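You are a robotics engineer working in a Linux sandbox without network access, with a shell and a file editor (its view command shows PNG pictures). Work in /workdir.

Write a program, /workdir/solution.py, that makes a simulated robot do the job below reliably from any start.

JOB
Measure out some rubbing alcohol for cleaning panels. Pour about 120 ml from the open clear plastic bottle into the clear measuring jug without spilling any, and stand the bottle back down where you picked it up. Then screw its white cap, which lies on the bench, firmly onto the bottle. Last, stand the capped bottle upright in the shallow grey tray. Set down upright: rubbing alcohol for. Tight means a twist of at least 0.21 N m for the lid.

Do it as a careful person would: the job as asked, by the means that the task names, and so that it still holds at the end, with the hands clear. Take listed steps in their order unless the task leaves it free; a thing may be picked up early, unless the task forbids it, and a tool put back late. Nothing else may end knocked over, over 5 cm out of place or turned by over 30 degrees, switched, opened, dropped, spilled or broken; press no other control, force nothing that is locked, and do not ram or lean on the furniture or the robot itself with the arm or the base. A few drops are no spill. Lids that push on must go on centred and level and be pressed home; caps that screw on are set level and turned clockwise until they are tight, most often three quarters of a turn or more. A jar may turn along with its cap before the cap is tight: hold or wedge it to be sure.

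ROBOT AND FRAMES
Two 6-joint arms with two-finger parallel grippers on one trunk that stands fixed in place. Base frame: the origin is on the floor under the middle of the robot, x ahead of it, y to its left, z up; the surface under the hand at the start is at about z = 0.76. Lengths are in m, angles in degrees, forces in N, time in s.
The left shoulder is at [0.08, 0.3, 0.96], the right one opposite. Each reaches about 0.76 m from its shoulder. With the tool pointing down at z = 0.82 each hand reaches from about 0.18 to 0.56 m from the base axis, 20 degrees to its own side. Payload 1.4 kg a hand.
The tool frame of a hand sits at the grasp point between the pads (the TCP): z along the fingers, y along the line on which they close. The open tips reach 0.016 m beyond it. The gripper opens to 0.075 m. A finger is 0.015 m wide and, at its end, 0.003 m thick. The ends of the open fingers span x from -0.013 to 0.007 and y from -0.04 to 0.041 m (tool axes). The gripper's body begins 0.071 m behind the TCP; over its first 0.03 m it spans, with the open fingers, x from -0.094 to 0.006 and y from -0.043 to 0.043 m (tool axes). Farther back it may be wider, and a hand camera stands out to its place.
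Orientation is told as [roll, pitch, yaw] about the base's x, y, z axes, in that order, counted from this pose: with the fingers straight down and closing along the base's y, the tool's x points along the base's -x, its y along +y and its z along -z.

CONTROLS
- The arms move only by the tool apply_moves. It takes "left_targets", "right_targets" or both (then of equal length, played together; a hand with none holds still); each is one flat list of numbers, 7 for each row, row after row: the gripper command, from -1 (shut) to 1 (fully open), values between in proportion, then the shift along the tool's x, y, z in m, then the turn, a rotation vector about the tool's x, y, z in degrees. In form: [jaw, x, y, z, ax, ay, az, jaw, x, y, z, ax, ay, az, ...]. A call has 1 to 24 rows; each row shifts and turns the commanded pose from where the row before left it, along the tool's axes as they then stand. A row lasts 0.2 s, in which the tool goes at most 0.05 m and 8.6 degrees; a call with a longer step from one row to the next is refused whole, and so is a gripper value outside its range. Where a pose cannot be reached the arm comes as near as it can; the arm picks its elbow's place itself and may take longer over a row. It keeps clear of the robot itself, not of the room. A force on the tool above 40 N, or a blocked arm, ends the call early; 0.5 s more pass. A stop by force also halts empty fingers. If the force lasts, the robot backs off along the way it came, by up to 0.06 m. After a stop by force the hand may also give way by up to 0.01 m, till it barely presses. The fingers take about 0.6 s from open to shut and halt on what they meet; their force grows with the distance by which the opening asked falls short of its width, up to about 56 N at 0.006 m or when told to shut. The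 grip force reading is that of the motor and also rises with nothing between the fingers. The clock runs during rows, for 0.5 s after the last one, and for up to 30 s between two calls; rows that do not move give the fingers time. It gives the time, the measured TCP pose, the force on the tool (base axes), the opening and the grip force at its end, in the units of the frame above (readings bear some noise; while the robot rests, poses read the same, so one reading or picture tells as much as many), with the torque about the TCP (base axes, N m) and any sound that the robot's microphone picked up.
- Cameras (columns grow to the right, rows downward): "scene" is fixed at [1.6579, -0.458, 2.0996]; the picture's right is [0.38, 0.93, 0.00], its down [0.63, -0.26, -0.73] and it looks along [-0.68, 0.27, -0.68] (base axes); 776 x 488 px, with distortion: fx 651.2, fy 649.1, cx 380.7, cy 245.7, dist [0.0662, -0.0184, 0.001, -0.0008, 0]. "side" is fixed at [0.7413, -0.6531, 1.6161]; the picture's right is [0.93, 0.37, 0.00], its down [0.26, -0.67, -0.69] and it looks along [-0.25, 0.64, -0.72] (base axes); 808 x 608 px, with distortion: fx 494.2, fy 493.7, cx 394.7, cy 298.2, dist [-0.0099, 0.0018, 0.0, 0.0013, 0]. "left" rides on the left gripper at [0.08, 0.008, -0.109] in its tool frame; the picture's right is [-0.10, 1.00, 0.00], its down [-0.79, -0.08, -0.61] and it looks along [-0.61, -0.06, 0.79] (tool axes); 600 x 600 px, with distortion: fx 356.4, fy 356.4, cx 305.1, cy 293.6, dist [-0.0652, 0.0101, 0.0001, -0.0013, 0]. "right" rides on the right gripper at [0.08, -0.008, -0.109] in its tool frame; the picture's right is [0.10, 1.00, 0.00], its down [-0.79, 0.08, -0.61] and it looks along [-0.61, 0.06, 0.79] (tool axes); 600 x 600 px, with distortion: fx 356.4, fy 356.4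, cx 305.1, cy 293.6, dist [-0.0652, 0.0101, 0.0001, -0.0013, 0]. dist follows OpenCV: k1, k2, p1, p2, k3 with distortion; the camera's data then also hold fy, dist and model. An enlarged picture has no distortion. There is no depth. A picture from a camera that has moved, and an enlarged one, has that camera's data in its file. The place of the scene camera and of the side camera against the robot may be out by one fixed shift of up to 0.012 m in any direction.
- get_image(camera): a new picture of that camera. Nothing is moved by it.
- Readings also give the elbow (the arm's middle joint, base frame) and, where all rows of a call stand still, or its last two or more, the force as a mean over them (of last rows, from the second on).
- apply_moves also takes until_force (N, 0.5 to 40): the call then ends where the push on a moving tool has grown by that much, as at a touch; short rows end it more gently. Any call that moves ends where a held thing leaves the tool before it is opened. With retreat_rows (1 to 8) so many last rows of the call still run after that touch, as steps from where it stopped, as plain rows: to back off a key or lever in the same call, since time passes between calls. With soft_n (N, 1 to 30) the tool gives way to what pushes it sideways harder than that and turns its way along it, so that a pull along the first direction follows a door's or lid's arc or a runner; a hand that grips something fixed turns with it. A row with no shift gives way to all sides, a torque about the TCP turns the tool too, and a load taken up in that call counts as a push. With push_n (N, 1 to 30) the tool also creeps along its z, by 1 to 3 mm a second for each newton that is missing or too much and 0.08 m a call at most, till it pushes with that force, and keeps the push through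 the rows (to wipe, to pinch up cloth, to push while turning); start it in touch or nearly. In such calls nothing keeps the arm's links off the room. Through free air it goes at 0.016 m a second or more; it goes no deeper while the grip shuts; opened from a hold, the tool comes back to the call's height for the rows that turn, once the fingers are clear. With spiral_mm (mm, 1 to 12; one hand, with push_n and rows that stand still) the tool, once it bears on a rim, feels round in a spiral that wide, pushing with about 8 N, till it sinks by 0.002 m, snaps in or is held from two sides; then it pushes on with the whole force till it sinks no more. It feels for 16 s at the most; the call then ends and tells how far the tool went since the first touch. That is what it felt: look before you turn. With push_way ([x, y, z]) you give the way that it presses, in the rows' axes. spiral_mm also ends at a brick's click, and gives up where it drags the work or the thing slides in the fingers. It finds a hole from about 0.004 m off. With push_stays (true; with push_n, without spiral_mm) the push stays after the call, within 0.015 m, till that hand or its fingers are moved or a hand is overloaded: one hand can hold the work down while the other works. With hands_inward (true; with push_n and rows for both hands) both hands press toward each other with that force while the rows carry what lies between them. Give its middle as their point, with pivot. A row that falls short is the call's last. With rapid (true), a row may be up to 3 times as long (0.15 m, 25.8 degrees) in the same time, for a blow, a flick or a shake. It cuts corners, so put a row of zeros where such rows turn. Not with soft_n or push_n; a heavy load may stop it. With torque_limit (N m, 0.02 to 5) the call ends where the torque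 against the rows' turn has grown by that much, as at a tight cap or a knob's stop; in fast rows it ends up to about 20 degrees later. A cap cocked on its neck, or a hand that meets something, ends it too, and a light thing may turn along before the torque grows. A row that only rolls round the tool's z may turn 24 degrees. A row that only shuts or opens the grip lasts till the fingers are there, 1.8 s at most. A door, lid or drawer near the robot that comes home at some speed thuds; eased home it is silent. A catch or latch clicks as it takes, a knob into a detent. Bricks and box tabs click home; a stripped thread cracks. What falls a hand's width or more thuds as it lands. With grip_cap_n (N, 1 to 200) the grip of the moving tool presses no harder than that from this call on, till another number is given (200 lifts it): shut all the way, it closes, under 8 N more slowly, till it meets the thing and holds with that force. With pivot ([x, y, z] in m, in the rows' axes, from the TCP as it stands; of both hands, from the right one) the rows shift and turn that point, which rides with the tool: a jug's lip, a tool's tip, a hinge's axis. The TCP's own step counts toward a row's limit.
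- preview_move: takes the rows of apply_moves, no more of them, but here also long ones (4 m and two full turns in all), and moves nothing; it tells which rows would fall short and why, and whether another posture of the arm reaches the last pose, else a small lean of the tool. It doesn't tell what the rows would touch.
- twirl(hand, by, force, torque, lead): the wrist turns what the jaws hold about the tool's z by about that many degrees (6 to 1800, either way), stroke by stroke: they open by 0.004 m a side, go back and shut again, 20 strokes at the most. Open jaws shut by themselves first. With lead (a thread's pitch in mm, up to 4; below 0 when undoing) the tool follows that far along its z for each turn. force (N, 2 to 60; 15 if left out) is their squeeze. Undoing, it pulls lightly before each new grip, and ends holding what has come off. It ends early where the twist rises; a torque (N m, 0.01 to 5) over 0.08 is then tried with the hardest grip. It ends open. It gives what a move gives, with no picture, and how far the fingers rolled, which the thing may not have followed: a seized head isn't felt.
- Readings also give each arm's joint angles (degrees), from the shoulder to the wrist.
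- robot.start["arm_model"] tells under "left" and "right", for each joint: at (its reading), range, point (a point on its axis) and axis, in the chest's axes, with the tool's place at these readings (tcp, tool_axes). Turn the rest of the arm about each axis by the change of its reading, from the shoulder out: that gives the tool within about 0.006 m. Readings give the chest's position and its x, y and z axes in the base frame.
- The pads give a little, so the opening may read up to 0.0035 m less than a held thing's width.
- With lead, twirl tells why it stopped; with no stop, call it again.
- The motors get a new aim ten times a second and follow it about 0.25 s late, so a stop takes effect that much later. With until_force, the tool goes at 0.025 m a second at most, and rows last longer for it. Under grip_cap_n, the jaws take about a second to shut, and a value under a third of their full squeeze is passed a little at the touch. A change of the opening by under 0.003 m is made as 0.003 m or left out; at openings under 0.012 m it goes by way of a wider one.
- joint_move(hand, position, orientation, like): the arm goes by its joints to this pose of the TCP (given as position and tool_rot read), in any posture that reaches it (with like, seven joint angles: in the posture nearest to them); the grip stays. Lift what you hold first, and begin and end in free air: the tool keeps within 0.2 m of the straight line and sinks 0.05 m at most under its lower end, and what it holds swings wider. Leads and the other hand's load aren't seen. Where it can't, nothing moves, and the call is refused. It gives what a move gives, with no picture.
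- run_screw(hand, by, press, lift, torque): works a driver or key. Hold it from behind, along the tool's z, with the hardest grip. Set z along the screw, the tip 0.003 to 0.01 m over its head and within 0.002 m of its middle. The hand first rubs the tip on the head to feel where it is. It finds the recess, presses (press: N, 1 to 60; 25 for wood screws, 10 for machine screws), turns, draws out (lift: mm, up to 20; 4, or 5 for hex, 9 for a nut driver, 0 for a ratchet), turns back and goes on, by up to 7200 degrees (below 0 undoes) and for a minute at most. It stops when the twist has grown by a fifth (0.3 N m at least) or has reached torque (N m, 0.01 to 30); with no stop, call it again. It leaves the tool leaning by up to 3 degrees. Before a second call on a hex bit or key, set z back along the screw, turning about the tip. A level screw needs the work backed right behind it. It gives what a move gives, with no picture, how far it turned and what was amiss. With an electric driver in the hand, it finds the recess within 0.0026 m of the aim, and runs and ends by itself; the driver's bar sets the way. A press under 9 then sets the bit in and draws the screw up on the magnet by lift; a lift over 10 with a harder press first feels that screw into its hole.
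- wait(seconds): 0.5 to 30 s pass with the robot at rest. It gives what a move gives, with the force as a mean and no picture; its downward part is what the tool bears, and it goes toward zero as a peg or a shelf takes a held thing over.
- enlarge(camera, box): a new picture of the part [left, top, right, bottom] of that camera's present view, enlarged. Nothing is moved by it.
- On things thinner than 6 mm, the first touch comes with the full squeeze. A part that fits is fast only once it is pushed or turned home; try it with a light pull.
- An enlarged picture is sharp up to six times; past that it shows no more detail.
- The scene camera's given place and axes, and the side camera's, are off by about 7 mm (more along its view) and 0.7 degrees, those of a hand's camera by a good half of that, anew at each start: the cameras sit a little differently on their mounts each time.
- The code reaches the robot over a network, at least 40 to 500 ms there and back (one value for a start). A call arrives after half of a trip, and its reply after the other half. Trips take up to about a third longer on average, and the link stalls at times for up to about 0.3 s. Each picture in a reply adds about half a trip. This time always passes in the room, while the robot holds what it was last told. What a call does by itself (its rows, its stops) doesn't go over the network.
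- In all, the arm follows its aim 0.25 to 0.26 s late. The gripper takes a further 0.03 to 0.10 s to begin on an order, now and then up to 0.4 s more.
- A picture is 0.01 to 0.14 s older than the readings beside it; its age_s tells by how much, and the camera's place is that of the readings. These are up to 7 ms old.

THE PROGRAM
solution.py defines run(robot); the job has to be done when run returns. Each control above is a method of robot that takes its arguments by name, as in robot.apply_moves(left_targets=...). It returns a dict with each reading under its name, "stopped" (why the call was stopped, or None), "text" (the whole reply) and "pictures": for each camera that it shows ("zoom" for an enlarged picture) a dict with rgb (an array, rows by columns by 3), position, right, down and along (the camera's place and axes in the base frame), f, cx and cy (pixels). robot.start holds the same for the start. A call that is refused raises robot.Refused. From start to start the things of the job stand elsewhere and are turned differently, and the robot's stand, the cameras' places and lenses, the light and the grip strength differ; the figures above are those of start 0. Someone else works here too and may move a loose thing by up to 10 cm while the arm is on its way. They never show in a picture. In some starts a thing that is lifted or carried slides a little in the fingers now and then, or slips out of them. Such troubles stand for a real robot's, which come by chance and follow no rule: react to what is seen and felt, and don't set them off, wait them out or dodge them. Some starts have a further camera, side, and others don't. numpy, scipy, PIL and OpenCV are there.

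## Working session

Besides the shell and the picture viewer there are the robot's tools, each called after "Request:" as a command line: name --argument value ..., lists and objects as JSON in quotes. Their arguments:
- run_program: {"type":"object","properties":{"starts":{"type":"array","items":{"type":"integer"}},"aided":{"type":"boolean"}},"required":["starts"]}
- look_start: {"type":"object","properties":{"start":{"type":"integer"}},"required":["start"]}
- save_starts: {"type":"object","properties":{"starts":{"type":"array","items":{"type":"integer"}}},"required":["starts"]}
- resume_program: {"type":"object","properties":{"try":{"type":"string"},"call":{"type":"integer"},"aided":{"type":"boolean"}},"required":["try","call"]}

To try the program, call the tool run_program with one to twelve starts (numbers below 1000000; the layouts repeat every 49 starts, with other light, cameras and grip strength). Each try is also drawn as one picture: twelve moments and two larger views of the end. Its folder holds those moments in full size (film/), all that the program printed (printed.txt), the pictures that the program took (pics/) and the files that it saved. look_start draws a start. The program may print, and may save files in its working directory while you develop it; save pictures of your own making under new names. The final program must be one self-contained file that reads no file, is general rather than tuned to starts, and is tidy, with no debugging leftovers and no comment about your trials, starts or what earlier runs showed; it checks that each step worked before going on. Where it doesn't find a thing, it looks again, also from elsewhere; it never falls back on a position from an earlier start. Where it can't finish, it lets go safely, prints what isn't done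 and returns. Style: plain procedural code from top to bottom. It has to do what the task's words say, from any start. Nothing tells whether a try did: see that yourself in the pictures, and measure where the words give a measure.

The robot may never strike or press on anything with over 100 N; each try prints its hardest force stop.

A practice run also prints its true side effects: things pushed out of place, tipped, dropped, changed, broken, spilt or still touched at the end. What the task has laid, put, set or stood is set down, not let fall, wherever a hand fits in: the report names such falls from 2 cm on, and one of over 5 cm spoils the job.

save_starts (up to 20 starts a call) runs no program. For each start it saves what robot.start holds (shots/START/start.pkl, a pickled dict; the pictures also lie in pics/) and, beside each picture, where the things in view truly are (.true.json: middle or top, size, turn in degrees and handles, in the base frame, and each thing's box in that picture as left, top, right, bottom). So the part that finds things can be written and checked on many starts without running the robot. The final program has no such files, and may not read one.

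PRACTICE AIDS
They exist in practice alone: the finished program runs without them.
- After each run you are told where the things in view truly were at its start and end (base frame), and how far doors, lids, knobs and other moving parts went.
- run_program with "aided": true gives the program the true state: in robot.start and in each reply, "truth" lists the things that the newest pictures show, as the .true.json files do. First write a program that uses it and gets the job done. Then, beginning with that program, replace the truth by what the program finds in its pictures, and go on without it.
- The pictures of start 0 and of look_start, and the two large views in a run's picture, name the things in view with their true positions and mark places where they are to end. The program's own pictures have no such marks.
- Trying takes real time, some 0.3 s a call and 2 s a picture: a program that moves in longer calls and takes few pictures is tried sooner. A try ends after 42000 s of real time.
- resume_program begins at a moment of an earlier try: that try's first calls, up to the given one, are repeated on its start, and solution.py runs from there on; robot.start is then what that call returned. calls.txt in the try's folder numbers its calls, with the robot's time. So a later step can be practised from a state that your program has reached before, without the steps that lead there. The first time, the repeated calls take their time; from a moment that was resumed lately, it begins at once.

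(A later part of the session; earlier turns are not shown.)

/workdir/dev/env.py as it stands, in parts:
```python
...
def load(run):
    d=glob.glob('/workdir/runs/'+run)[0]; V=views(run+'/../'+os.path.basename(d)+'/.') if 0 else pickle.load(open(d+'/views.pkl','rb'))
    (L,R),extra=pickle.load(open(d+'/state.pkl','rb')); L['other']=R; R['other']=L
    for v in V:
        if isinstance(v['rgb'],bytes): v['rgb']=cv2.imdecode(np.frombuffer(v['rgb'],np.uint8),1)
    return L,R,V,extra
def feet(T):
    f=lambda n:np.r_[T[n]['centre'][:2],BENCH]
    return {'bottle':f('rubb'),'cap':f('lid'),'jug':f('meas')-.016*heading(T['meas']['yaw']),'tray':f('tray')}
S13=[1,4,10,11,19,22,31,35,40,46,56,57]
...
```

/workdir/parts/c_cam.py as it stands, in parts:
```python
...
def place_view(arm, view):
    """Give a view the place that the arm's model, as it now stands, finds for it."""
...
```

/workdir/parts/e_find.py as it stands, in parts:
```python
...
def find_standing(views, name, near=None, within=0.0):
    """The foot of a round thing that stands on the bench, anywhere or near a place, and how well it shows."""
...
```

```bash
cd /workdir && cat parts/b_move.py parts/c_cam.py parts/d_room.py
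```

```text
# ---------------------------------------------------------------- moving

def take_reply(arm, reply):
    for each in (arm, arm["other"]):
        each["reply"] = reply
    return reply


def play(arm, postures, **options):
    """Send the arm through postures, one row each. Returns why it was stopped, or None."""
    p, R = read_pose(arm["reply"], arm["hand"])
    rows = []
    for q in postures:
        p_next, R_next = chain(arm, q)[:2]
        rows.append([arm["jaw"], *(R.T @ (p_next - p)), *np.degrees(spin_of(R.T @ R_next))])
        p, R = p_next, R_next
    return send(arm, rows, **options)


def send(arm, rows, **options):
    for first in range(0, len(rows), 24):
        targets = {arm["hand"] + "_targets": [float(v) for row in rows[first:first + 24] for v in row]}
        stopped = take_reply(arm, arm["robot"].apply_moves(**targets, **options))["stopped"]
        if stopped:
            return stopped
    return None


def postures_along(arm, poses, q, spare=0.5):
    postures = []
    for pose in poses:
        q = joints_for(arm, pose, q, spare)
        if q is None:
            return None
        postures.append(q)
    return postures


def move(arm, pose, step=0.02, step_angle=5.0, **options):
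    """Move the tool on a straight line."""
    postures = postures_along(arm, blend(pose_now(arm), pose, step, step_angle), joints_now(arm))
    if postures is None:
        raise Unfinished(f"the {arm['hand']} hand cannot reach where it has to go")
    return play(arm, postures, **options)


def settle(arm, pose, within=0.0015, tries=3):
    """Take out what the joints' friction and sag have left of the way to a pose."""
    for _ in range(tries):
        p, R = pose_now(arm)
        if np.linalg.norm(p - pose[0]) < within and np.linalg.norm(spin_of(R @ pose[1].T)) < 0.015:
            break
        move(arm, pose)


def joint_line(arm, q_from, q_to, step=0.03, step_angle=7.0):
    """Postures on the straight way in joint space, close enough together to be rows."""
    coarse = [chain(arm, q_from + (q_to - q_from) * k / 6)[:2] for k in range(7)]
    n = 6 * max(max(np.linalg.norm(b[0] - a[0]) / step, np.degrees(np.linalg.norm(spin_of(b[1] @ a[1].T))) / step_angle)
                for a, b in zip(coarse, coarse[1:]))
    n = max(1, int(np.ceil(n)))
    return [q_from + (q_to - q_from) * k / n for k in range(1, n + 1)]


def set_jaw(arm, opening, **options):
    arm["jaw"] = float(np.clip(2 * opening / JAW - 1, -1, 1))
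    send(arm, [[arm["jaw"], 0, 0, 0, 0, 0, 0]] * 4, **options)
    return gap(arm)


def gap(arm):
    return arm["reply"][arm["hand"] + "_finger_gap"]


def wait(arm, seconds):
    take_reply(arm, arm["robot"].wait(seconds=seconds))


# ---------------------------------------------------------------- pictures
# A view is a picture with its camera's true place C and axes A (columns: right, down, along).

def rays(view, pixels):
    """Directions, in the camera's axes, of these pixels."""
    K = np.array([[view["f"], 0, view["cx"]], [0, view["fy"], view["cy"]], [0, 0, 1]])
    flat = cv2.undistortPoints(np.asarray(pixels, float).reshape(-1, 1, 2), K, view["dist"]).reshape(-1, 2)
    return np.c_[flat, np.ones(len(flat))]


def project(view, points):
    """Pixels of points; those behind the camera or far outside its field land far off the picture."""
    d = (np.asarray(points) - view["C"]) @ view["A"]
    depth = np.maximum(d[..., 2], 1e-6)
    x, y = d[..., 0] / depth, d[..., 1] / depth
    r2 = x * x + y * y
    k1, k2, p1, p2 = view["dist"][:4]
    scale = 1 + k1 * r2 + k2 * r2 * r2
    u = view["cx"] + view["f"] * (x * scale + 2 * p1 * x * y + p2 * (r2 + 2 * x * x))
    v = view["cy"] + view["fy"] * (y * scale + 2 * p2 * x * y + p1 * (r2 + 2 * y * y))
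    return np.where((r2 < 3)[..., None], np.stack([u, v], -1), -5000.0)


def make_view(picture):
    return {"rgb": np.asarray(picture["rgb"]), "f": picture["f"], "fy": picture.get("fy", picture["f"]),
            "cx": picture["cx"], "cy": picture["cy"], "dist": np.asarray(picture.get("dist", np.zeros(5)), float),
            "C": np.asarray(picture["position"], float), "A": camera_axes(picture)}


def rib_direction(view, shade, usable):
    """The direction in which the mat's ribs seem to run, and the pixels that show ribs."""
    smooth = cv2.GaussianBlur(shade, (0, 0), 0.8)
    gx, gy = cv2.Scharr(smooth, -1, 1, 0) / 32, cv2.Scharr(smooth, -1, 0, 1) / 32
    a, b, c = (cv2.GaussianBlur(t, (0, 0), 3) for t in (gx * gx, gx * gy, gy * gy))
    picked = np.zeros_like(usable)
    picked[4:-4:3, 4:-4:3] = True
    picked &= usable & (np.hypot(a - c, 2 * b) > 0.6 * (a + c + 1e-5))
    if picked.sum() < 600:
        return None, None
    across = 0.5 * np.arctan2(2 * b, a - c)[picked]
    pixels, along = np.argwhere(picked)[:, ::-1], np.c_[-np.sin(across), np.cos(across)]
    normals = unit(np.cross(rays(view, pixels - along), rays(view, pixels + along)) @ view["A"].T)
    direction = np.array([0.0, 1.0, 0.0])
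    for width in (0.2, 0.15, 0.1, 0.07, 0.05, 0.03, 0.03, 0.03):
        weight = np.clip(1 - (normals @ direction / width) ** 2, 0, 1) ** 2
        direction = np.linalg.eigh((normals * weight[:, None]).T @ normals)[1][:, 0]
        direction = direction * np.sign(direction[1])
    agree = np.zeros_like(shade)
    agree[picked] = weight > 0.3
    return direction, usable & (cv2.blur(agree, (15, 15)) > 0.6 / 9)


def level_on_mat(view, doubt):
    """The camera's height and axes as the mat's parallel, evenly spaced ribs give them, or None."""
    grey = view["rgb"].mean(2).astype(np.float32)
    shade = np.log(grey + 10)
    directions = rays(view, np.argwhere(grey >= 0)[:, ::-1]).reshape(*grey.shape, 3)
    usable = (unit(directions) @ view["A"][2] < -0.3) & (cv2.dilate(cv2.blur(grey, (7, 7)), np.ones((7, 7))) < 135)
    direction, ribs = rib_direction(view, shade, usable)
    if direction is None or ribs.sum() < 12000:
        return None
    A = swing(direction, [0, 1, 0]) @ view["A"]
    ripple = np.clip(shade - cv2.GaussianBlur(shade, (0, 0), 8), -0.25, 0.25)[ribs]
    d = directions[ribs] @ A.T
    profile, bins = np.histogram(np.arctan2(d[:, 0], -d[:, 2]), np.arange(-1.3, 1.3, 0.002), weights=ripple)
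    angles, profile = bins[:-1][profile != 0] + 0.001, profile[profile != 0]

    def power(phases, weights):
        wave = np.exp(2j * np.pi / RIB * phases)
        return sum(np.abs(w @ weights) ** 2 for w in (wave, wave * wave, wave * wave * wave))

    heights = view["C"][2] - BENCH + np.arange(-0.003, 0.003, 0.0005 / doubt) * doubt
    tilts = np.radians(np.arange(-doubt, doubt, 0.15))
    powers = np.array([power(heights[:, None] * np.tan(angles + tilt), profile) for tilt in tilts])
    i, j = np.unravel_index(powers.argmax(), powers.shape)
    A = spin([0, -tilts[i], 0]) @ A
    every = max(1, len(ripple) // 25000)
    d, ripple = directions[ribs][::every] @ A.T, ripple[::every]

    def blur(x):
        turned = d @ spin(x[:3] * 0.003).T
        return -power((heights[j] + x[3] * 0.001) * turned[:, 0] / -turned[:, 2], ripple) / len(ripple) / (ripple @ ripple)

    best = minimize(blur, np.zeros(4), method="BFGS", options={"gtol": 1e-4})
    if -best.fun < 0.15:
        return None
    return BENCH + heights[j] + best.x[3] * 0.001, spin(best.x[:3] * 0.003) @ A


def place_view(arm, view):
    """Give a view the place that the arm's model, as it now stands, finds for it."""
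    C, A = camera_at(arm, true_pose(arm, view["q"]))
    view["C"], view["A"] = C + A @ view["offset"], A @ view["crop"]
    if view.get("levelled"):
        view["C"][2], view["A"] = view["levelled"]
    return view


def look(arm, box=None, level=True):
    """A view from the hand's camera, enlarged if a box is given. Whole views also refine the arm's model."""
    robot, hand, q = arm["robot"], arm["hand"], joints_now(arm)
    shift, axes = arm["mount_read"]
    if box is None:
        view = make_view(robot.get_image(camera=hand)["pictures"][hand])
        R = view["A"] @ axes.T
        q = solve_chain(arm, view["C"] - R @ shift, R, q, 0)[0]
    else:
        view = make_view(robot.enlarge(camera=hand, box=[int(v) for v in box])["pictures"]["zoom"])
    p, R = chain(arm, q)[:2]
    view.update(q=q, hand=hand, offset=(view["C"] - p - R @ shift) @ R @ axes, crop=(R @ axes).T @ view["A"])
    place_view(arm, view)
    if box is None and level:
        view["levelled"] = level_on_mat(view, 10.0 if len(arm["levelled"]) < 3 else 2.0)
        if view["levelled"]:
            arm["levelled"].append((q, *view["levelled"]))
            calibrate(arm)
            place_view(arm, view)
    view["free"] = free_pixels(view, np.vstack([robot_balls(arm, q), robot_balls(arm["other"])]))
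    return view


def look_closely(arm, point, radius):
    """An enlarged view of a ball of this radius round a point."""
    C, A = camera_at(arm, pose_now(arm))
    half = np.clip(arm["lens"]["f"] * radius / ((point - C) @ A[:, 2]), 50, 280)
    u, v = np.clip(project({**arm["lens"], "C": C, "A": A}, point), half, arm["width"] - 1 - half)
    return look(arm, [u - half, v - half, u + half, v + half])


def free_pixels(view, balls):
    """Which pixels the robot doesn't cover."""
    free = np.full(view["rgb"].shape[:2], 255, np.uint8)
    depths = (balls[:, :3] - view["C"]) @ view["A"][:, 2]
    for (u, v), depth, radius in zip(project(view, balls[:, :3]), depths, balls[:, 3]):
        if depth > 0.02 and u > -4000:
            cv2.circle(free, (int(u), int(v)), int(view["f"] * (radius + 0.004) / depth), 0, -1)
    return free


# ---------------------------------------------------------------- room to move
# The robot's parts and what it holds are balls (x, y, z, radius). The things on the bench are
# upright cylinders and boxes.

def balls_between(a, b, radius, spacing=0.02):
    n = int(np.ceil(np.linalg.norm(np.subtract(b, a)) / spacing)) + 1
    return np.c_[np.linspace(a, b, n), np.full(n, radius)]


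def hand_balls(opening):
    """The hand in its tool axes."""
    balls = [balls_between((-0.044, 0, -0.095), (-0.044, 0, -0.19), 0.029),
             balls_between((0.0, 0, -0.13), (0.07, 0, -0.122), 0.008),
             balls_between((0.087, -0.006, -0.119), (0.087, 0.006, -0.119), 0.021)]
    for y in (-0.031, 0.0, 0.031):
        balls.append(balls_between((-0.082, y, -0.078), (-0.006, y, -0.078), 0.014))
    for side in (-1, 1):
        for x, z, thick in ((-0.006, 0.014, 0.003), (-0.018, 0.0, 0.006), (-0.036, -0.02, 0.010),
                            (-0.055, -0.04, 0.019), (-0.081, -0.06, 0.028)):
            y = side * (opening + thick) / 2
            balls.append(balls_between((x, y, z), (0.007 - thick / 2, y, z), thick / 2 + 0.001, 0.012))
    return np.vstack(balls)


def placed(balls, pose):
    return np.c_[pose[0] + balls[:, :3] @ pose[1].T, balls[:, 3]]


def robot_balls(arm, q=None, opening=None):
    """An arm with its hand and what it holds, in a posture or as it stands."""
    q = joints_now(arm) if q is None else q
    p, R, points, axes = chain(arm, q + joint_errors(arm, q))
    hand = np.vstack([hand_balls(gap(arm) if opening is None else opening), arm["load"]])
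    balls = np.vstack([balls_between(points[1], points[2], 0.042, 0.04), balls_between(points[2], points[3], 0.04, 0.03),
                       balls_between(points[3], points[4] + 0.028 * axes[4], 0.04, 0.03), placed(hand, (p, R))])
    return placed(balls, (arm["shift"], arm["foot"]))
```

```bash
cd /workdir && cat parts/e_find.py dev/x_common.py dev/env.py dev/t_find.py dev/x8.py
```

```text
# ---------------------------------------------------------------- finding things
# A round thing is known by its outline, a table of probes. Each probe compares the picture just
# inside and just outside of an edge. Its columns: height, radius, angle from the side that faces the
# camera (nan on a silhouette), side of the silhouette, slope of the wall, kind of edge, weight.

BRIGHT, DARK, VEIL, ANY = range(4)  # the inside is brighter, is darker, is seen through plastic, or just differs


def arc(z, radius, first, last, n, kind, weight=1.0):
    return [(z, radius, np.radians(a), 0, 0, kind, weight) for a in np.linspace(first, last, n)]


def flanks(z0, r0, z1, r1, n, kind, weight=1.0):
    return [(z, r, np.nan, side, (r1 - r0) / (z1 - z0), kind, weight)
            for side in (-1, 1) for z, r in np.linspace((z0, r0), (z1, r1), n)]


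OUTLINES = {name: np.array(probes) for name, probes in {
    "cap": arc(0.0005, 0.016, -75, 75, 9, BRIGHT) + arc(0.0155, 0.0156, 105, 255, 9, BRIGHT)
    + flanks(0.003, 0.016, 0.013, 0.016, 3, BRIGHT),
    "bottle": flanks(0.038, 0.031, 0.092, 0.031, 8, BRIGHT) + arc(0.034, 0.031, -70, 70, 10, BRIGHT)
    + arc(0.096, 0.031, 110, 250, 10, BRIGHT, 0.7) + arc(0.142, 0.0162, 0, 340, 18, BRIGHT, 0.5)
    + arc(0.142, 0.0128, 0, 340, 18, DARK, 0.3) + flanks(0.006, 0.031, 0.028, 0.031, 3, VEIL, 0.5),
    "jug": flanks(0.006, 0.0502, 0.138, 0.0598, 16, VEIL) + arc(0.145, 0.06, 100, 260, 16, VEIL)
    + arc(0.0, 0.0495, -75, 75, 12, VEIL) + arc(0.004, 0.048, 0, 350, 30, VEIL, 0.7),
}.items()}


def shade_at(view, pixels, blur):
    """Log colours at these pixels, blurred by so many pixels."""
    level = max(0, int(round(2 * np.log2(blur / 0.6))))
    shades = view.setdefault("shades", {})
    if level not in shades:
        shades[level] = cv2.GaussianBlur(np.log(view["rgb"].astype(np.float32) + 12), (0, 0), 0.6 * 2 ** (level / 2))
    return cv2.remap(shades[level], pixels.astype(np.float32), None, cv2.INTER_LINEAR, borderMode=cv2.BORDER_REPLICATE)


def seen_at(view, pixels):
    return cv2.remap(view["free"], pixels.astype(np.float32), None, cv2.INTER_NEAREST) > 0


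def edge_votes(view, points, tangents, kinds, reach):
    """How well each edge shows (-1 to 1), and whether it is in sight. The inside lies left of the tangent."""
    inward = reach * unit(np.cross(view["C"] - points, tangents))
    inner, outer = project(view, points + inward), project(view, points - inward)
    seen = seen_at(view, inner) & seen_at(view, outer)
    if not seen.any():
        return np.zeros(seen.shape), seen
    blur = 0.22 * np.median(np.linalg.norm(inner[seen] - outer[seen], axis=1))
    inside, outside = shade_at(view, inner, blur), shade_at(view, outer, blur)
    step = (inside - outside).mean(-1)
    veil = step * np.tanh((4.95 - outside.mean(-1)) / 0.15) / 0.25
    differs = np.linalg.norm(inside - outside, axis=-1)
    votes = np.choose(kinds, [step / (np.abs(step) + 0.35), -step / (np.abs(step) + 0.35),
                              1.6 * veil / (1 + veil * veil), differs / (differs + 0.3) - 0.2])
    return votes * seen, seen


def outline_votes(view, outline, bases, axes, reach):
    z, r, angle, side, slope, kind = outline.T[:6]
    to_camera = view["C"] - bases
    height = (to_camera * axes).sum(1, keepdims=True)
    away = np.linalg.norm(to_camera - height * axes, axis=1, keepdims=True)
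    u = ((to_camera - height * axes) / away)[:, None]
    w = np.cross(axes[:, None], u)
    angle = np.where(side == 0, angle, side * np.arccos(np.clip((r + slope * (height - z)) / away, -1, 1)))[..., None]
    out = np.cos(angle) * u + np.sin(angle) * w
    points = bases[:, None] + z[:, None] * axes[:, None] + r[:, None] * out
    tangents = np.where(side[:, None] == 0, np.cos(angle) * w - np.sin(angle) * u,
                        side[:, None] * (axes[:, None] + slope[:, None] * out))
    return edge_votes(view, points, tangents, kind.astype(int), reach)


def outline_score(views, outline, bases, axes, reach):
    """For each base point and axis, how well the outline shows in the views; and in how many views' worth."""
    axes, weights = np.broadcast_to(axes, bases.shape), outline[:, 6] / outline[:, 6].sum()
    votes, seen = np.sum([np.array(outline_votes(view, outline, bases, axes, reach)) @ weights for view in views], 0)
    return votes / (seen + 0.3), seen


def close_in(score, spans, reaches, samples=300):
    """The numbers, each within about its span of zero, that score best as the probes' reach narrows."""
    random = np.random.default_rng(0)
    best, spread = np.zeros(len(spans)), np.diag(np.square(spans) / 3)
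    for reach in reaches:
        tried = np.vstack([best, random.multivariate_normal(best, spread, samples)])
        scores = score(tried, reach)
        top = tried[np.argsort(-scores)[:max(8, samples // 25)]]
        best, spread = top[:4].mean(0), 1.2 * np.cov(top.T) + 0.06 * spread
    return best, scores.max()


def find_standing(views, name, near=None, within=0.0):
    """The foot of a round thing that stands on the bench, anywhere or near a place, and how well it shows."""
    outline = OUTLINES[name]
    if near is None:
        spots = np.mgrid[0.26:0.80:0.009, -0.66:0.62:0.009].reshape(2, -1).T
    else:
        spots = np.mgrid[-within:within + 0.001:0.006, -within:within + 0.001:0.006].reshape(2, -1).T + near[:2]
    spots = np.c_[spots, np.full(len(spots), BENCH)]
    scores = outline_score(views, outline[::2] if near is None else outline, spots, UP, 0.007)[0]
    found = []
    while len(found) < 3 and scores.max() > -1:
        spot = spots[scores.argmax()]
        scores[np.linalg.norm(spots - spot, axis=1) < 0.025] = -1
        shift, score = close_in(lambda x, reach: outline_score(views, outline, spot + x @ np.eye(2, 3), UP, reach)[0],
                                [0.009, 0.009], [0.004, 0.003, 0.002, 0.002], 100)
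        found.append((spot + shift @ np.eye(2, 3), score))
    return max(found, key=lambda each: each[1])


import pickle, time
np.set_printoptions(precision=4,suppress=True,linewidth=200)
def setup(robot):
    L,R=make_arm(robot,'left'),make_arm(robot,'right'); L['other']=R; R['other']=L
    return L,R
def truth(arm,name,reply=None):
    for t in (reply or arm['reply']).get('truth',[]):
        if t['name'].startswith(name) and 'centre' in t: return t
def goq(arm,pose,**kw):
    q=joints_for(arm,pose,joints_now(arm))
    if q is None: q=joints_for(arm,pose)
    assert q is not None,pose
    s=play(arm,joint_line(arm,joints_now(arm),q,**kw))
    if s: print('STOP',s)
VIEWS=[]
def shot(arm,tag,**kw):
    v=look(arm,**kw); v['tag']=tag; v['pose']=pose_now(arm); v['t']=arm['reply']['t']; VIEWS.append(v); return v
def zoom_box(arm,point,radius):
    v=dict(arm['lens']); v['C'],v['A']=camera_at(arm,pose_now(arm))
    u=project(v,point); r=max(50,v['f']*radius/((point-v['C'])@v['A'][:,2]))
    r=min(r,299); u=np.clip(u,r,599-r)
    return [u[0]-r,u[1]-r,u[0]+r,u[1]+r]
def watch_pose(arm,target,az,elev,dist,ahead=14):
    """camera at dist from target, which appears `ahead` degrees from the optical axis toward the free side"""
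    R=aim(az,elev+37.7-ahead)
    C=target-dist*(heading(az)*np.cos(np.radians(elev))-UP*np.sin(np.radians(elev)))
    return C-R@arm['mount'][0],R
def quick_cal(L,R):
    rows=[[1,0,0,-0.04,0,0,0]]*3
    take_reply(L,L['robot'].apply_moves(left_targets=sum(rows,[]),right_targets=sum(rows,[])))
    for arm in (L,R):
        s=arm['side']
        for p,az,pitch,roll in (((.42,.3,1.03),0,70,0),((.44,.12,1.03),-25,70,60),((.5,.1,1.03),-30,55,-60),((.4,.15,1.02),-20,45,0)):
            goq(arm,(np.array(p)*[1,s,1],aim(az*s,pitch,roll*s))); v=shot(arm,'cal'); print(arm['hand'],bool(v['levelled']),arm['offsets'])
        goq(arm,(np.array([.36,.3*s,1.02]),aim(0,65)))
def save_state(L,R,name='state.pkl',**extra):
    pickle.dump(([{k:v for k,v in a.items() if k not in('robot','other')} for a in (L,R)],extra),open(name,'wb'))
def load_state(robot,name):
    (L,R),extra=pickle.load(open(name,'rb'))
    for a in (L,R): a['robot']=robot; a['reply']=robot.start
    L['other']=R;R['other']=L
    return L,R,extra
def status(arm,tag):
    r=arm['reply'];h=arm['hand']; b=truth(arm,'rubb'); c=truth(arm,'lid')
    print(tag,r['t'],h[0],pose_now(arm)[0],'gap',gap(arm),r[h+'_finger_force'],r[h+'_wrist_force'],r[h+'_torque'],r['stopped'],b and (b['centre'],b['tilt'],b['yaw']),c and (c['centre'],c['tilt'],c['yaw']),[ (k,r[k]) for k in r if 'sound' in k or 'hear' in k])
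_send=send
def send(arm,rows,**o):
    s=_send(arm,rows,**o)
    if s: print('STOPPED',arm['hand'],arm['reply']['t'],s)
    return s
def st(arm,tag):
    r=arm['reply'];h=arm['hand']; o=arm['other']['hand']; b=truth(arm,'rubb'); c=truth(arm,'lid'); P=pose_now(arm)
    print(tag,r['t'],P[0],'az %.0f'%bearing(np.cross(P[1][:,1],UP)),'gap',gap(arm),r[h+'_finger_force'],r[h+'_wrist_force'],r[h+'_torque'],'o',r[o+'_torque'][2],'B',b and (b['centre'],b['tilt'],b['yaw']),'C',c and (c['centre'],c['tilt'],c['yaw']),b and c and ((c['yaw']-b['yaw'])%360),r['stopped'],[ (k,r[k]) for k in r if 'sound' in k or 'hear' in k])
def rows_for(arm,poses):
    qs=postures_along(arm,poses,joints_now(arm)); rows=[]
    for a,c in zip(qs,qs[1:]):
        (p0,R0),(p1,R1)=chain(arm,a)[:2],chain(arm,c)[:2]
        rows.append([arm['jaw'],*(R0.T@(p1-p0)),*np.degrees(spin_of(R0.T@R1))])
    return rows
def orbit(arm,point,axis,deg,step=4,sink=0,**o):
    p,R=pose_now(arm); n=int(np.ceil(abs(deg)/step))
    return send(arm,rows_for(arm,[(point+turn(axis,deg*k/n)@(p-point)-sink*k/n*axis,turn(axis,deg*k/n)@R) for k in range(n+1)]),**o)
import sys,glob,pickle,json,time,os
for f in sorted(glob.glob('/workdir/parts/*.py')): exec(compile(open(f).read(),f,'exec'))
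np.set_printoptions(precision=4,suppress=True,linewidth=200)
def views(run):
    V=pickle.load(open(glob.glob('/workdir/runs/'+run+'*')[0]+'/views.pkl','rb'))
    for v in V:
        if isinstance(v['rgb'],bytes): v['rgb']=cv2.imdecode(np.frombuffer(v['rgb'],np.uint8),1)
    return V
def draw(im,uv,col,sc=1):
    if np.abs(uv).max()<4000: cv2.polylines(im,[np.round(((uv+.5)*sc-.5)*16).astype(np.int32)],False,col,1,cv2.LINE_AA,4)
def dots(im,uv,col,sc=1,r=1):
    for u in np.reshape(uv,(-1,2)):
        if np.abs(u).max()<4000: cv2.circle(im,tuple(np.round(((u+.5)*sc-.5)*16).astype(int)),r*16,col,-1,cv2.LINE_AA,4)
def circ(c,r,n=64):
    t=np.linspace(0,2*np.pi,n)
    return np.c_[c[0]+r*np.cos(t),c[1]+r*np.sin(t),np.full(n,c[2])]
def bgr(v,gamma=1): return (255*(v['rgb'][:,:,::-1]/255.)**gamma).astype(np.uint8).copy()
def tile(ims,cols,name='v/a.png',size=None):
    if size: ims=[cv2.resize(i,None,fx=size/i.shape[1],fy=size/i.shape[1],interpolation=cv2.INTER_AREA) for i in ims]
    H=max(i.shape[0] for i in ims);W=max(i.shape[1] for i in ims)
    o=np.zeros((H*((len(ims)+cols-1)//cols),W*cols,3),np.uint8)
    for k,i in enumerate(ims): o[(k//cols)*H:(k//cols)*H+i.shape[0],(k%cols)*W:(k%cols)*W+i.shape[1]]=i if i.ndim==3 else i[...,None]
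    cv2.imwrite(name,o)
class Rb: pass
def fake(s):
    rb=Rb(); rb.start=pickle.load(open(f'/workdir/shots/{s}/start.pkl','rb'))
    L,R=make_arm(rb,'left'),make_arm(rb,'right'); L['other']=R; R['other']=L
    return L,R
def true_things(s):
    return {t['name'][:4].strip():t for t in json.load(open(f'/workdir/shots/{s%49}/pics/000_scene.true.json'))['things'] if 'centre' in t and 'size' in t}
def load(run):
    d=glob.glob('/workdir/runs/'+run)[0]; V=views(run+'/../'+os.path.basename(d)+'/.') if 0 else pickle.load(open(d+'/views.pkl','rb'))
    (L,R),extra=pickle.load(open(d+'/state.pkl','rb')); L['other']=R; R['other']=L
    for v in V:
        if isinstance(v['rgb'],bytes): v['rgb']=cv2.imdecode(np.frombuffer(v['rgb'],np.uint8),1)
    return L,R,V,extra
def feet(T):
    f=lambda n:np.r_[T[n]['centre'][:2],BENCH]
    return {'bottle':f('rubb'),'cap':f('lid'),'jug':f('meas')-.016*heading(T['meas']['yaw']),'tray':f('tray')}
S13=[1,4,10,11,19,22,31,35,40,46,56,57]
def show_outline(im,v,outline,base,axis=UP,col=(0,255,0),sc=1):
    g=globals(); old=g['edge_votes']; got=[]
    g['edge_votes']=lambda view,points,t,k,r: got.append(points)
    outline_votes(v,outline,base[None],axis[None],.001); g['edge_votes']=old
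    dots(im,project(v,got[0][0]),col,sc)
exec(open('/workdir/dev/env.py').read())
for s in S13:
    L,R,V,e=load(f'013_start{s}'); F=feet(e['truth'])
    W=[place_view(L if v['hand']=='left' else R,v) for v in V if v['tag'] in('cal','rest')]
    out=f'{s:3d}'
    for n in ('bottle','cap','jug'):
        t=time.time(); p,sc=find_standing(W,n); out+=f'  {n} {((p-F[n])[:2]*1000).round(1)} {sc:.2f} {time.time()-t:.1f}s'
    print(out,flush=True)
SURVEY=(((.36,.30,1.05),0,70,0),((.42,.42,1.04),15,65,60),((.46,.10,1.04),-30,55,-60),((.38,.14,1.04),-35,62,0))
def run(robot):
  L,R=setup(robot)
  try:
    T={t['name'][:4].strip():t for t in robot.start['truth'] if 'centre' in t and 'size' in t}
    for arm in (L,R):
        p,Rr=pose_now(arm); goq(arm,(p+.14*UP,aim(bearing(p-arm['points'][0]),62)))
    for arm in (L,R):
        s=arm['side']
        for p,az,pitch,roll in SURVEY:
            goq(arm,(np.array(p)*[1,s,1],aim(az*s,pitch,roll*s))); v=shot(arm,'cal')
        goq(arm,(np.array([.45,.40*s,1.12]),aim(40*s,12))); shot(arm,'fingers',level=False)
        goq(arm,(np.array([.33,.3*s,1.05]),aim(-20*s,65))); shot(arm,'rest')
    b=np.array(T['rubb']['centre']); j=np.array(T['meas']['centre'])-0.016*heading(T['meas']['yaw']); j[2]=BENCH
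    az=bearing(b-[.06,.3,0])
    W=next(W for W in (watch_pose(L,b,az,el,dd,20) for el in (40,30,20) for dd in np.arange(.30,.5,.02)) if joints_for(L,W) is not None and W[0][2]>.96); goq(L,W); shot(L,'peek')
    goq(L,(np.array([.33,.3,1.05]),aim(-20,65)))
    W=next(W for W in (watch_pose(R,j+0.02*UP,bearing(j-[.25,-.3,0]),24,dd,27) for dd in np.arange(.42,.8,.02)) if joints_for(R,W) is not None and W[0][2]>.965); goq(R,W); shot(R,'watch'); shot(R,'jugz',box=zoom_box(R,j+0.07*UP,0.12))
    save_state(L,R,truth=T)
  finally:
    for v in VIEWS: v['rgb']=cv2.imencode('.png',v['rgb'])[1].tobytes()
    pickle.dump(VIEWS,open('views.pkl','wb'))
```

```bash
cd /workdir && cat dev/x5.py dev/x7.py dev/t_pour.py dev/t_two.py dev/vw.py dev/t_v.py; ls runs runs/013_start1 runs/013_start1/*/ | head -80
```

```text
def run(robot):
  L,R,_=load_state(robot,'/workdir/runs/009_start0/state.pkl')
  V=pickle.load(open('/workdir/runs/009_start0/views.pkl','rb'))
  try:
    b=np.array([.474,.085,.839]); j=np.array([.5784,.3369,BENCH]); az=bearing(b-[.06,.3,0])
    p,Rh=V[11]['pose']; lip=Rh.T@(np.r_[b[:2],BENCH+.158]-p); ax=Rh.T@UP
    a2=bearing(j-[.06,.3,0]); d=heading(a2-75); psi=-42
    def pose(t):
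        h=np.interp(t,[0,30,60,70,80,90,110],[.18,.16,.107,.081,.067,.051,.046])
        Rt=turn(np.cross(UP,d),t)@turn(UP,bearing(d)-psi-az)@Rh
        return j+0.012*d+(0.145+h)*UP-Rt@lip,Rt
    now=[0]
    def tilt(t,rate):
        n=max(1,int(np.ceil(abs(t-now[0])/rate/0.2)))
        poses=[pose(x) for x in np.linspace(now[0],t,n+1)]; now[0]=t
        qs=postures_along(L,poses,joints_now(L)); rows=[]
        for a,c in zip(qs,qs[1:]):
            (p0,R0),(p1,R1)=chain(L,a)[:2],chain(L,c)[:2]
            rows.append([-1,*(R0.T@(p1-p0)),*np.degrees(spin_of(R0.T@R1))])
        send(L,rows)
    def rep(tag):
        P=pose_now(L); print(tag,L['reply']['t'],'tilt %.1f'%angle_between(P[1]@ax,UP),'lip',P[0]+P[1]@lip-j-[0,0,.145],time.time()-t0)
    t0=time.time()
    P=pose_now(L); move(L,(P[0]+0.04*UP,P[1])); move(L,pose(0),0.015,4); settle(L,pose(0),0.003); rep('up')
    W=next(W for W in (watch_pose(R,j+0.02*UP,bearing(j-[.3,-.3,0]),20,dd,29) for dd in np.arange(.42,.8,.02)) if joints_for(R,W) is not None); move(R,W); wait(R,1)
    box=zoom_box(R,j+0.025*UP,0.075); box2=zoom_box(R,j+0.185*UP-0.02*d,0.075)
    tilt(60,20); settle(L,pose(60),0.003,2); tilt(72,10); rep('72'); shot(R,'watch',level=False); shot(R,'lip',box=box2)
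    save_state(L,R)
    tilt(92,14); rep('92'); shot(R,'lip',box=box2); shot(R,'jug',box=box); shot(R,'lip',box=box2)
    tilt(97,10); rep('97'); shot(R,'lip',box=box2); shot(R,'jug',box=box); shot(R,'lip',box=box2); shot(R,'jug',box=box)
    tilt(45,35); rep('45'); shot(R,'lip',box=box2); tilt(0,30); wait(L,1); rep('0'); shot(R,'watch',level=False); shot(R,'jug',box=box); shot(L,'held',level=False)
    shot(R,'bottle',box=zoom_box(R,j+0.24*UP,0.09))
  finally:
    pickle.dump(VIEWS,open('views.pkl','wb'))
def run(robot):
  L,R=setup(robot)
  try:
    b=np.array(truth(L,'rubb')['centre']); c=np.array(truth(L,'lid')['centre'])
    quick_cal(L,R)
    az=bearing(b-[.06,-.3,0]); Rg=aim(az,15); g=np.r_[b[:2],BENCH+0.088]-0.003*heading(az)
    goq(R,(g-0.07*heading(az)+0.12*UP,aim(az,35))); shot(R,'pre0')
    move(R,(g-0.07*heading(az)+.01*UP,Rg)); settle(R,(g-0.07*heading(az)+.005*UP,Rg)); shot(R,'pre',level=False)
    move(R,(g,Rg),0.012); settle(R,(g,Rg)); shot(R,'in',level=False); st(R,'in')
    set_jaw(R,0,grip_cap_n=25); st(R,'shut'); shot(R,'held',level=False)
    p,Rh=pose_now(R); lip=Rh.T@(np.r_[b[:2],BENCH+.158]-p)
    move(R,(g+0.08*UP,Rg),0.012); st(R,'lift')
    top=np.array([.40,0,.98]); Rb=turn(UP,100-az)@Rh; H=(top-Rb@lip,Rb)
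    move(R,(H[0]+[0,-.18,0],turn(UP,70-az)@Rh),.015); st(R,'parked')
    az=bearing(c-[.06,.3,0]); Rg=aim(az,50); g=np.r_[c[:2],BENCH+.0205]-.005*heading(az)
    set_jaw(L,.055)
    goq(L,(g+0.20*UP-.05*heading(az),aim(az,60))); move(L,(g+.05*UP-.03*heading(az),Rg)); shot(L,'cpre'); move(L,(g+.02*UP,Rg)); settle(L,(g+.02*UP,Rg)); move(L,(g,Rg),.005); settle(L,(g,Rg)); st(L,'in'); shot(L,'cin',level=False)
    set_jaw(L,0,grip_cap_n=20); st(L,'shut'); shot(L,'cheld',level=False); shot(L,'cheldz',box=zoom_box(L,c,.03))
    p,Rc=pose_now(L); mid=Rc.T@(c-p)
    move(L,(g+.03*UP,Rg)); Rs=turn(UP,-50-az)@Rc; move(L,(top+.06*UP-.06*heading(-50),Rs)); st(L,'up')
    move(R,H,.015); settle(R,H); st(R,'there')
    P=(top+.025*UP-Rs@mid,Rs); move(L,P); settle(L,P); st(L,'over')
    shot(L,'over',level=False); shot(L,'overz',box=zoom_box(L,top,.04)); shot(R,'holder',level=False); robot.get_image(camera='scene')
    save_state(L,R,mid=mid,lip=lip)
    def want(h):
        B=truth(L,'rubb'); ax=pose_now(R)[1]@Rh.T@UP
        return np.array(B['centre'])+(.079+h)*ax-np.array(truth(L,'lid')['centre']),ax
    for h in (.018,.014,.012,.010,.008,.005,.002,-.001,-.003,-.004):
        e,ax=want(h); move(L,(pose_now(L)[0]+e,Rs),.002); st(L,'h %.3f'%h)
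        if h in (.012,.005,-.004): shot(L,'onz',box=zoom_box(L,top,.04))
    for k in range(9):
        cc=pose_now(L)[0]+pose_now(L)[1]@mid; ax=want(0)[1]
        for i in range(3):
            s=orbit(L,cc,ax,-20,3,.0004,torque_limit=.3); st(L,'turn')
            if s: break
        set_jaw(L,.044); st(L,'open')
        if s: break
        orbit(L,cc,ax,60,7); cc=np.array(truth(L,'lid')['centre']); P=(cc-Rs@mid,Rs); settle(L,P); shot(L,'re',box=zoom_box(L,top,.04)); set_jaw(L,0,grip_cap_n=30); st(L,'regrip')
    shot(L,'end',box=zoom_box(L,top,.04))
  finally:
    pickle.dump(VIEWS,open('views.pkl','wb'))
exec(open('/workdir/dev/env.py').read())
L,R=fake(0)
def bottle_balls():
    return np.vstack([balls_between((0,0,.025),(0,0,.11),.0315,.01),balls_between((0,0,.13),(0,0,.15),.016,.01),np.c_[circ((0,0,.004),.027,12),np.full(12,.004)]])
def clear(balls,j,yaw):
    d=balls[:,:3]-j; r=np.hypot(d[:,0],d[:,1])
    c=np.hypot(np.maximum(r-.060,0),np.maximum(d[:,2]-.146,0))-balls[:,3]
    h=heading(yaw); u=d@h; v=d@np.cross(UP,h)
    c2=np.sqrt(np.maximum(np.abs(u-.075)-.03,0)**2+np.maximum(np.abs(v)-.01,0)**2+np.maximum(d[:,2]-.135,0)**2)-balls[:,3]
    return min(c.min(),c2.min())
if __name__=='__main__':
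  for p0 in (10,22,35):
    for psi in (30,45,55,65,90):
        Rh=aim(0,p0); g=np.array([.006,0,.072]); out=[]
        B=np.vstack([placed(hand_balls(.06),(g,Rh)),bottle_balls()]); B[:,2]-=.158
        for T in (60,70,80,90,100,110):
            Rt=turn([0,1,0],T)@turn(UP,-psi)
            for h in np.arange(0,.2,.001):
                if min(clear(placed(B,(np.array([.015,0,.145+h]),Rt)),np.zeros(3),y) for y in (150,180,210,240,270))>.010: break
            out.append(h)
        print(p0,psi,np.array(out))
  for s in range(49):
    t=true_things(s); j=np.array(t['meas']['centre'])-0.016*heading(t['meas']['yaw']); j[2]=BENCH
    res=[]
    for arm in (L,R):
      a2=bearing(j-[.06,.3*arm['side'],0])
      for sg in (1,-1):
        ok=[]
        for dd in range(30,150,15):
            d=heading(a2+sg*dd); q=None; Rh=aim(0,22); lip=Rh.T@np.array([-.006,0,.086]); good=True
            for T,h in ((0,.175),(30,.15),(60,.09),(80,.06),(95,.043),(110,.035)):
                Rt=turn(np.cross(UP,d),T)@turn(UP,bearing(d)-sg*48)@Rh
                q=joints_for(arm,(j+.015*d+(.145+h)*UP-Rt@lip,Rt),q,6)
                if q is None: good=False;break
            if good: ok.append(dd)
        res.append((min(ok),max(ok)) if ok else None)
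    print(s,j[:2],res)
exec(open('/workdir/dev/env.py').read())
from scipy.spatial import cKDTree
def cloud(gap):
    poly=np.array([(.007,.016),(-.008,.016),(-.055,-.033),(-.094,-.055),(-.094,-.072),(.007,-.072)],np.float32)
    P=[]
    for x in np.arange(-.094,.0071,.002):
        for z in np.arange(-.072,.0161,.002):
            if cv2.pointPolygonTest(poly*1000,(float(x*1000),float(z*1000)),True)>=-0.1:
                t=np.interp(-z,[-.016,.02,.06],[.003,.010,.028])
                for y in np.linspace(0,t,max(2,int(t/.003))):
                    P+=[(x,gap/2+y,z),(x,-gap/2-y,z)]
    for x in np.arange(-.094,.0071,.003):
        for y in np.arange(-.043,.0431,.003):
            for z in (-.066,-.078,-.09): P.append((x,y,z))
    return np.array(P)
H=cloud(.06); C=cloud(.041)
prof=lambda z: np.interp(z,[0,.108,.138,.14,.164,.165],[.031,.031,.013,.016,.016,0])
for p,h,d in ((22,.072,.006),(22,.066,0),(22,.066,-.005),(26,.056,0),(26,.056,-.005),(15,.083,0),(30,.046,-.006)):
    W=np.array([d,0,h])+H@aim(0,p).T; T=cKDTree(W)
    body=W[np.abs(W[:,1])<.028]
    print('p',p,'h',h,'d',d,'top %.3f'%W[:,2].max(),'body to bottle %.3f'%(np.hypot(body[:,0],body[:,1])-prof(body[:,2]))[body[:,2]<.165].min())
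    for cp in (90,70):
        print('   ',cp,np.array([T.query(np.array([0,0,.164])+C@aim(a,cp).T)[0].min() for a in range(0,181,15)]).round(3)*1000)
print('---')
for p,h,d in ((22,.066,-.004),(15,.083,-.004),(15,.083,.002)):
    W=np.array([d,0,h])+H@aim(0,p).T; T=cKDTree(W); print(p,h,d)
    for cp in (120,105,90,75,60,45,30,15):
        tip=.150+ .016*np.sin(np.radians(cp))-.002
        c=np.array([0,0,.152])
        print('   ',cp,np.array([T.query(c+(C-[0,0,.011])@aim(a,cp).T)[0].min() for a in range(0,181,15)]).round(3)*1000)
for s in range(49):
    t=true_things(s); f=lambda n:np.array(t[n]['centre'][:2]); D=lambda p:'(%.2f,%.2f) L%.2f R%.2f'%(*p,np.hypot(*(p-[.06,.3])),np.hypot(*(p-[.06,-.3])))
    print(s,'b',D(f('rubb')),'c',D(f('lid')),'j',f('meas').round(2),int(t['meas']['yaw']),'t',f('tray').round(2),int(t['tray']['yaw']))
#!/usr/bin/env python3
"""vw.py run cols size sel...   sel = tag or index or a:b"""
import sys,pickle,numpy as np,cv2,glob
run=glob.glob('runs/'+sys.argv[1]+'*')[0] if not sys.argv[1].endswith('.pkl') else None
V=pickle.load(open(run+'/views.pkl' if run else sys.argv[1],'rb')); cols=int(sys.argv[2]); S=int(sys.argv[3]); ims=[]
idx=[]
for s in sys.argv[4:]:
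    if s.lstrip('-').isdigit(): idx.append(int(s))
    elif ':' in s: idx+=list(range(len(V)))[slice(*[int(a) if a else None for a in s.split(':')])]
    else: idx+=[i for i,v in enumerate(V) if v.get('tag')==s]
if not idx: print([(i,v.get('tag')) for i,v in enumerate(V)]); sys.exit()
for i in idx:
    v=V[i]; im=v['rgb']
    if isinstance(im,(bytes,)): im=cv2.imdecode(np.frombuffer(im,np.uint8),1)
    im=im[::-1,::-1,::-1].copy(); sc=S/im.shape[1]
    im=cv2.resize(im,None,fx=sc,fy=sc,interpolation=cv2.INTER_AREA if sc<1 else cv2.INTER_CUBIC)
    cv2.putText(im,f"{i} {v.get('tag')}",(5,15),0,0.5,(0,0,255),1); ims.append(im)
H=max(i.shape[0] for i in ims);W=max(i.shape[1] for i in ims)
o=np.zeros((H*((len(ims)+cols-1)//cols),W*cols,3),np.uint8)
for k,i in enumerate(ims): o[(k//cols)*H:(k//cols)*H+i.shape[0],(k%cols)*W:(k%cols)*W+i.shape[1]]=i
cv2.imwrite('v/a.png',o)
exec(open('/workdir/dev/env.py').read())
V=views(sys.argv[1]); ims=[]
for v in V:
    im=bgr(v); c=cv2.findContours(v['free'],cv2.RETR_LIST,cv2.CHAIN_APPROX_NONE)[0]; cv2.drawContours(im,c,-1,(0,255,0),1); ims.append(im[::-1,::-1])
tile(ims,5,size=390); print([bool(v.get('levelled')) for v in V])
runs:
004_start0
005_start0
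005_start3
006_start0
007_start0
008_start2
009_start0
010_start0
011_start7
012_start0
013_start1
013_start10
013_start11
013_start19
013_start22
013_start31
013_start35
013_start4
013_start40
013_start46
013_start56
013_start57

runs/013_start1:
calls.txt
film
film.png
pics
printed.txt
solution.py
state.pkl
views.pkl

runs/013_start1/film/:
00_0s.png
01_5s.png
02_13s.png
03_13s.png
04_21s.png
05_28s.png
06_35s.png
07_44s.png
08_52s.png
09_52s.png
10_61s.png
11_63s.png

runs/013_start1/pics/:
000_left.json
000_left.png
000_right.json
000_right.png
000_scene.json
000_scene.png
000_side.json
000_side.png
004_left.json
004_left.png
007_left.json
007_left.png
010_left.json
010_left.png
012_left.json
012_left.png
015_left.json
015_left.png
017_left.json
017_left.png
020_right.json
020_right.png
022_right.json
022_right.png
025_right.json
025_right.png
027_right.json
027_right.png
030_right.json
030_right.png
032_right.json
```

View /workdir/start0/pics/000_scene.png

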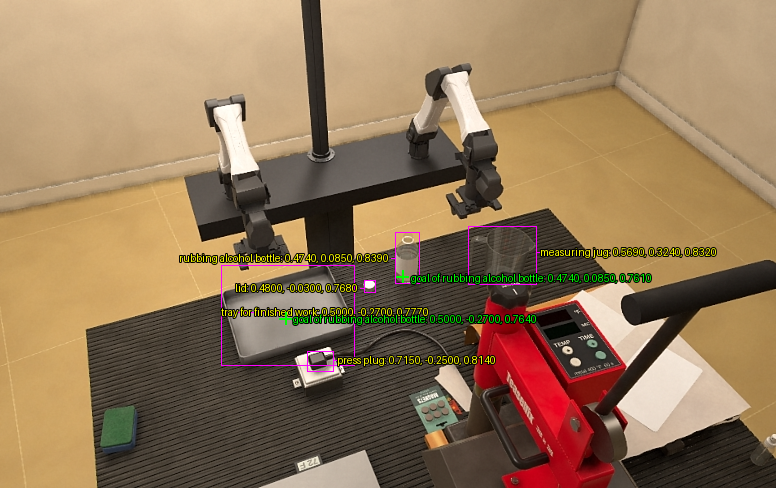

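View /workdir/start0/pics/000_side.png

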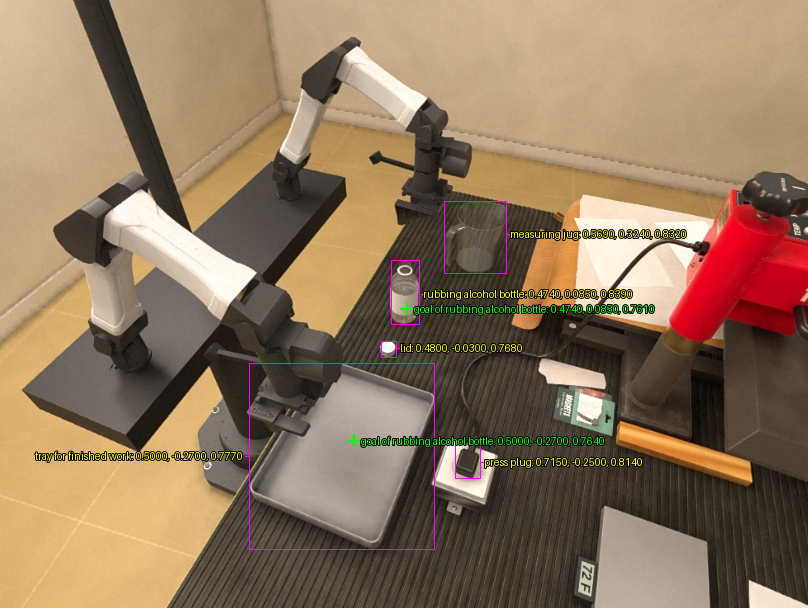

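```bash
cd /workdir && cat > dev/t_find2.py <<'EOF'
exec(open('/workdir/dev/env.py').read())
for s in S13:
    L,R,V,e=load(f'013_start{s}'); F=feet(e['truth']); out=f'{s:3d}'
    for arm in (L,R):
        W=[place_view(arm,v) for v in V if v['tag'] in('cal','rest') and v['hand']==arm['hand']]
        out+=' | %s %d'%(arm['hand'][0],len(arm['levelled']))
        for n in ('bottle','cap','jug'):
            p,sc=find_standing(W,n,F[n],0.03); out+=f' {n[0]} {((p-F[n])[:2]*1000).round(0)} {sc:.2f}'
    print(out,flush=True)
EOF
python3 dev/t_find2.py; python3 dev/t_v.py 013_start46
```

```text
  1 | l 6 b [-19.  18.] 0.30 c [-1. -1.] 0.52 j [1. 0.] 0.33 | r 6 b [-4. -0.] 0.48 c [-4.  1.] 0.67 j [-7.  1.] 0.37
  4 | l 6 b [-2.  2.] 0.40 c [-2.  0.] 0.61 j [3. 3.] 0.44 | r 6 b [1. 0.] 0.48 c [2. 2.] 0.65 j [6. 2.] 0.41
 10 | l 6 b [-1.  0.] 0.32 c [-1. -3.] 0.44 j [ 2. -3.] 0.43 | r 6 b [-4. -1.] 0.48 c [-3.  1.] 0.66 j [-7.  1.] 0.40
 11 | l 5 b [-31.  23.] 0.27 c [-15.  11.] 0.40 j [-19. -13.] 0.27 | r 6 b [11. 13.] 0.30 c [13. 12.] 0.42 j [16. 11.] 0.33
 19 | l 6 b [12. -4.] 0.30 c [12. -6.] 0.60 j [16.  0.] 0.33 | r 6 b [-0. -6.] 0.48 c [-0. -6.] 0.67 j [-2. -2.] 0.42
 22 | l 6 b [7. 1.] 0.39 c [ 9. -2.] 0.53 j [8. 0.] 0.32 | r 6 b [5. 2.] 0.48 c [6. 4.] 0.64 j [1. 6.] 0.48
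 31 | l 6 b [ 6. -3.] 0.33 c [ 7. -6.] 0.61 j [ 6. -4.] 0.31 | r 6 b [5. 0.] 0.48 c [ 5. -0.] 0.64 j [-0.  2.] 0.34
 35 | l 6 b [-0. -4.] 0.33 c [-0. -4.] 0.64 j [ 2. -1.] 0.40 | r 5 b [-6.  3.] 0.44 c [-4.  2.] 0.59 j [1. 1.] 0.42
 40 | l 6 b [-2.  9.] 0.22 c [10. -5.] 0.38 j [10. -3.] 0.32 | r 6 b [0. 1.] 0.41 c [-0.  2.] 0.58 j [1. 3.] 0.48
 46 | l 6 b [2. 0.] 0.50 c [ 2. -1.] 0.64 j [4. 1.] 0.34 | r 6 b [-4.  1.] 0.39 c [-4.  0.] 0.64 j [-8. -2.] 0.35
 56 | l 6 b [8. 1.] 0.44 c [ 8. -1.] 0.63 j [13.  0.] 0.24 | r 6 b [4. 2.] 0.42 c [5. 4.] 0.66 j [6. 3.] 0.27
 57 | l 6 b [-10.   5.] 0.40 c [-8.  4.] 0.58 j [ 1. -1.] 0.32 | r 6 b [ 0. -0.] 0.50 c [1. 1.] 0.61 j [1. 3.] 0.42
[True, True, True, True, False, True, True, True, True, True, False, True, True, True, False]
```

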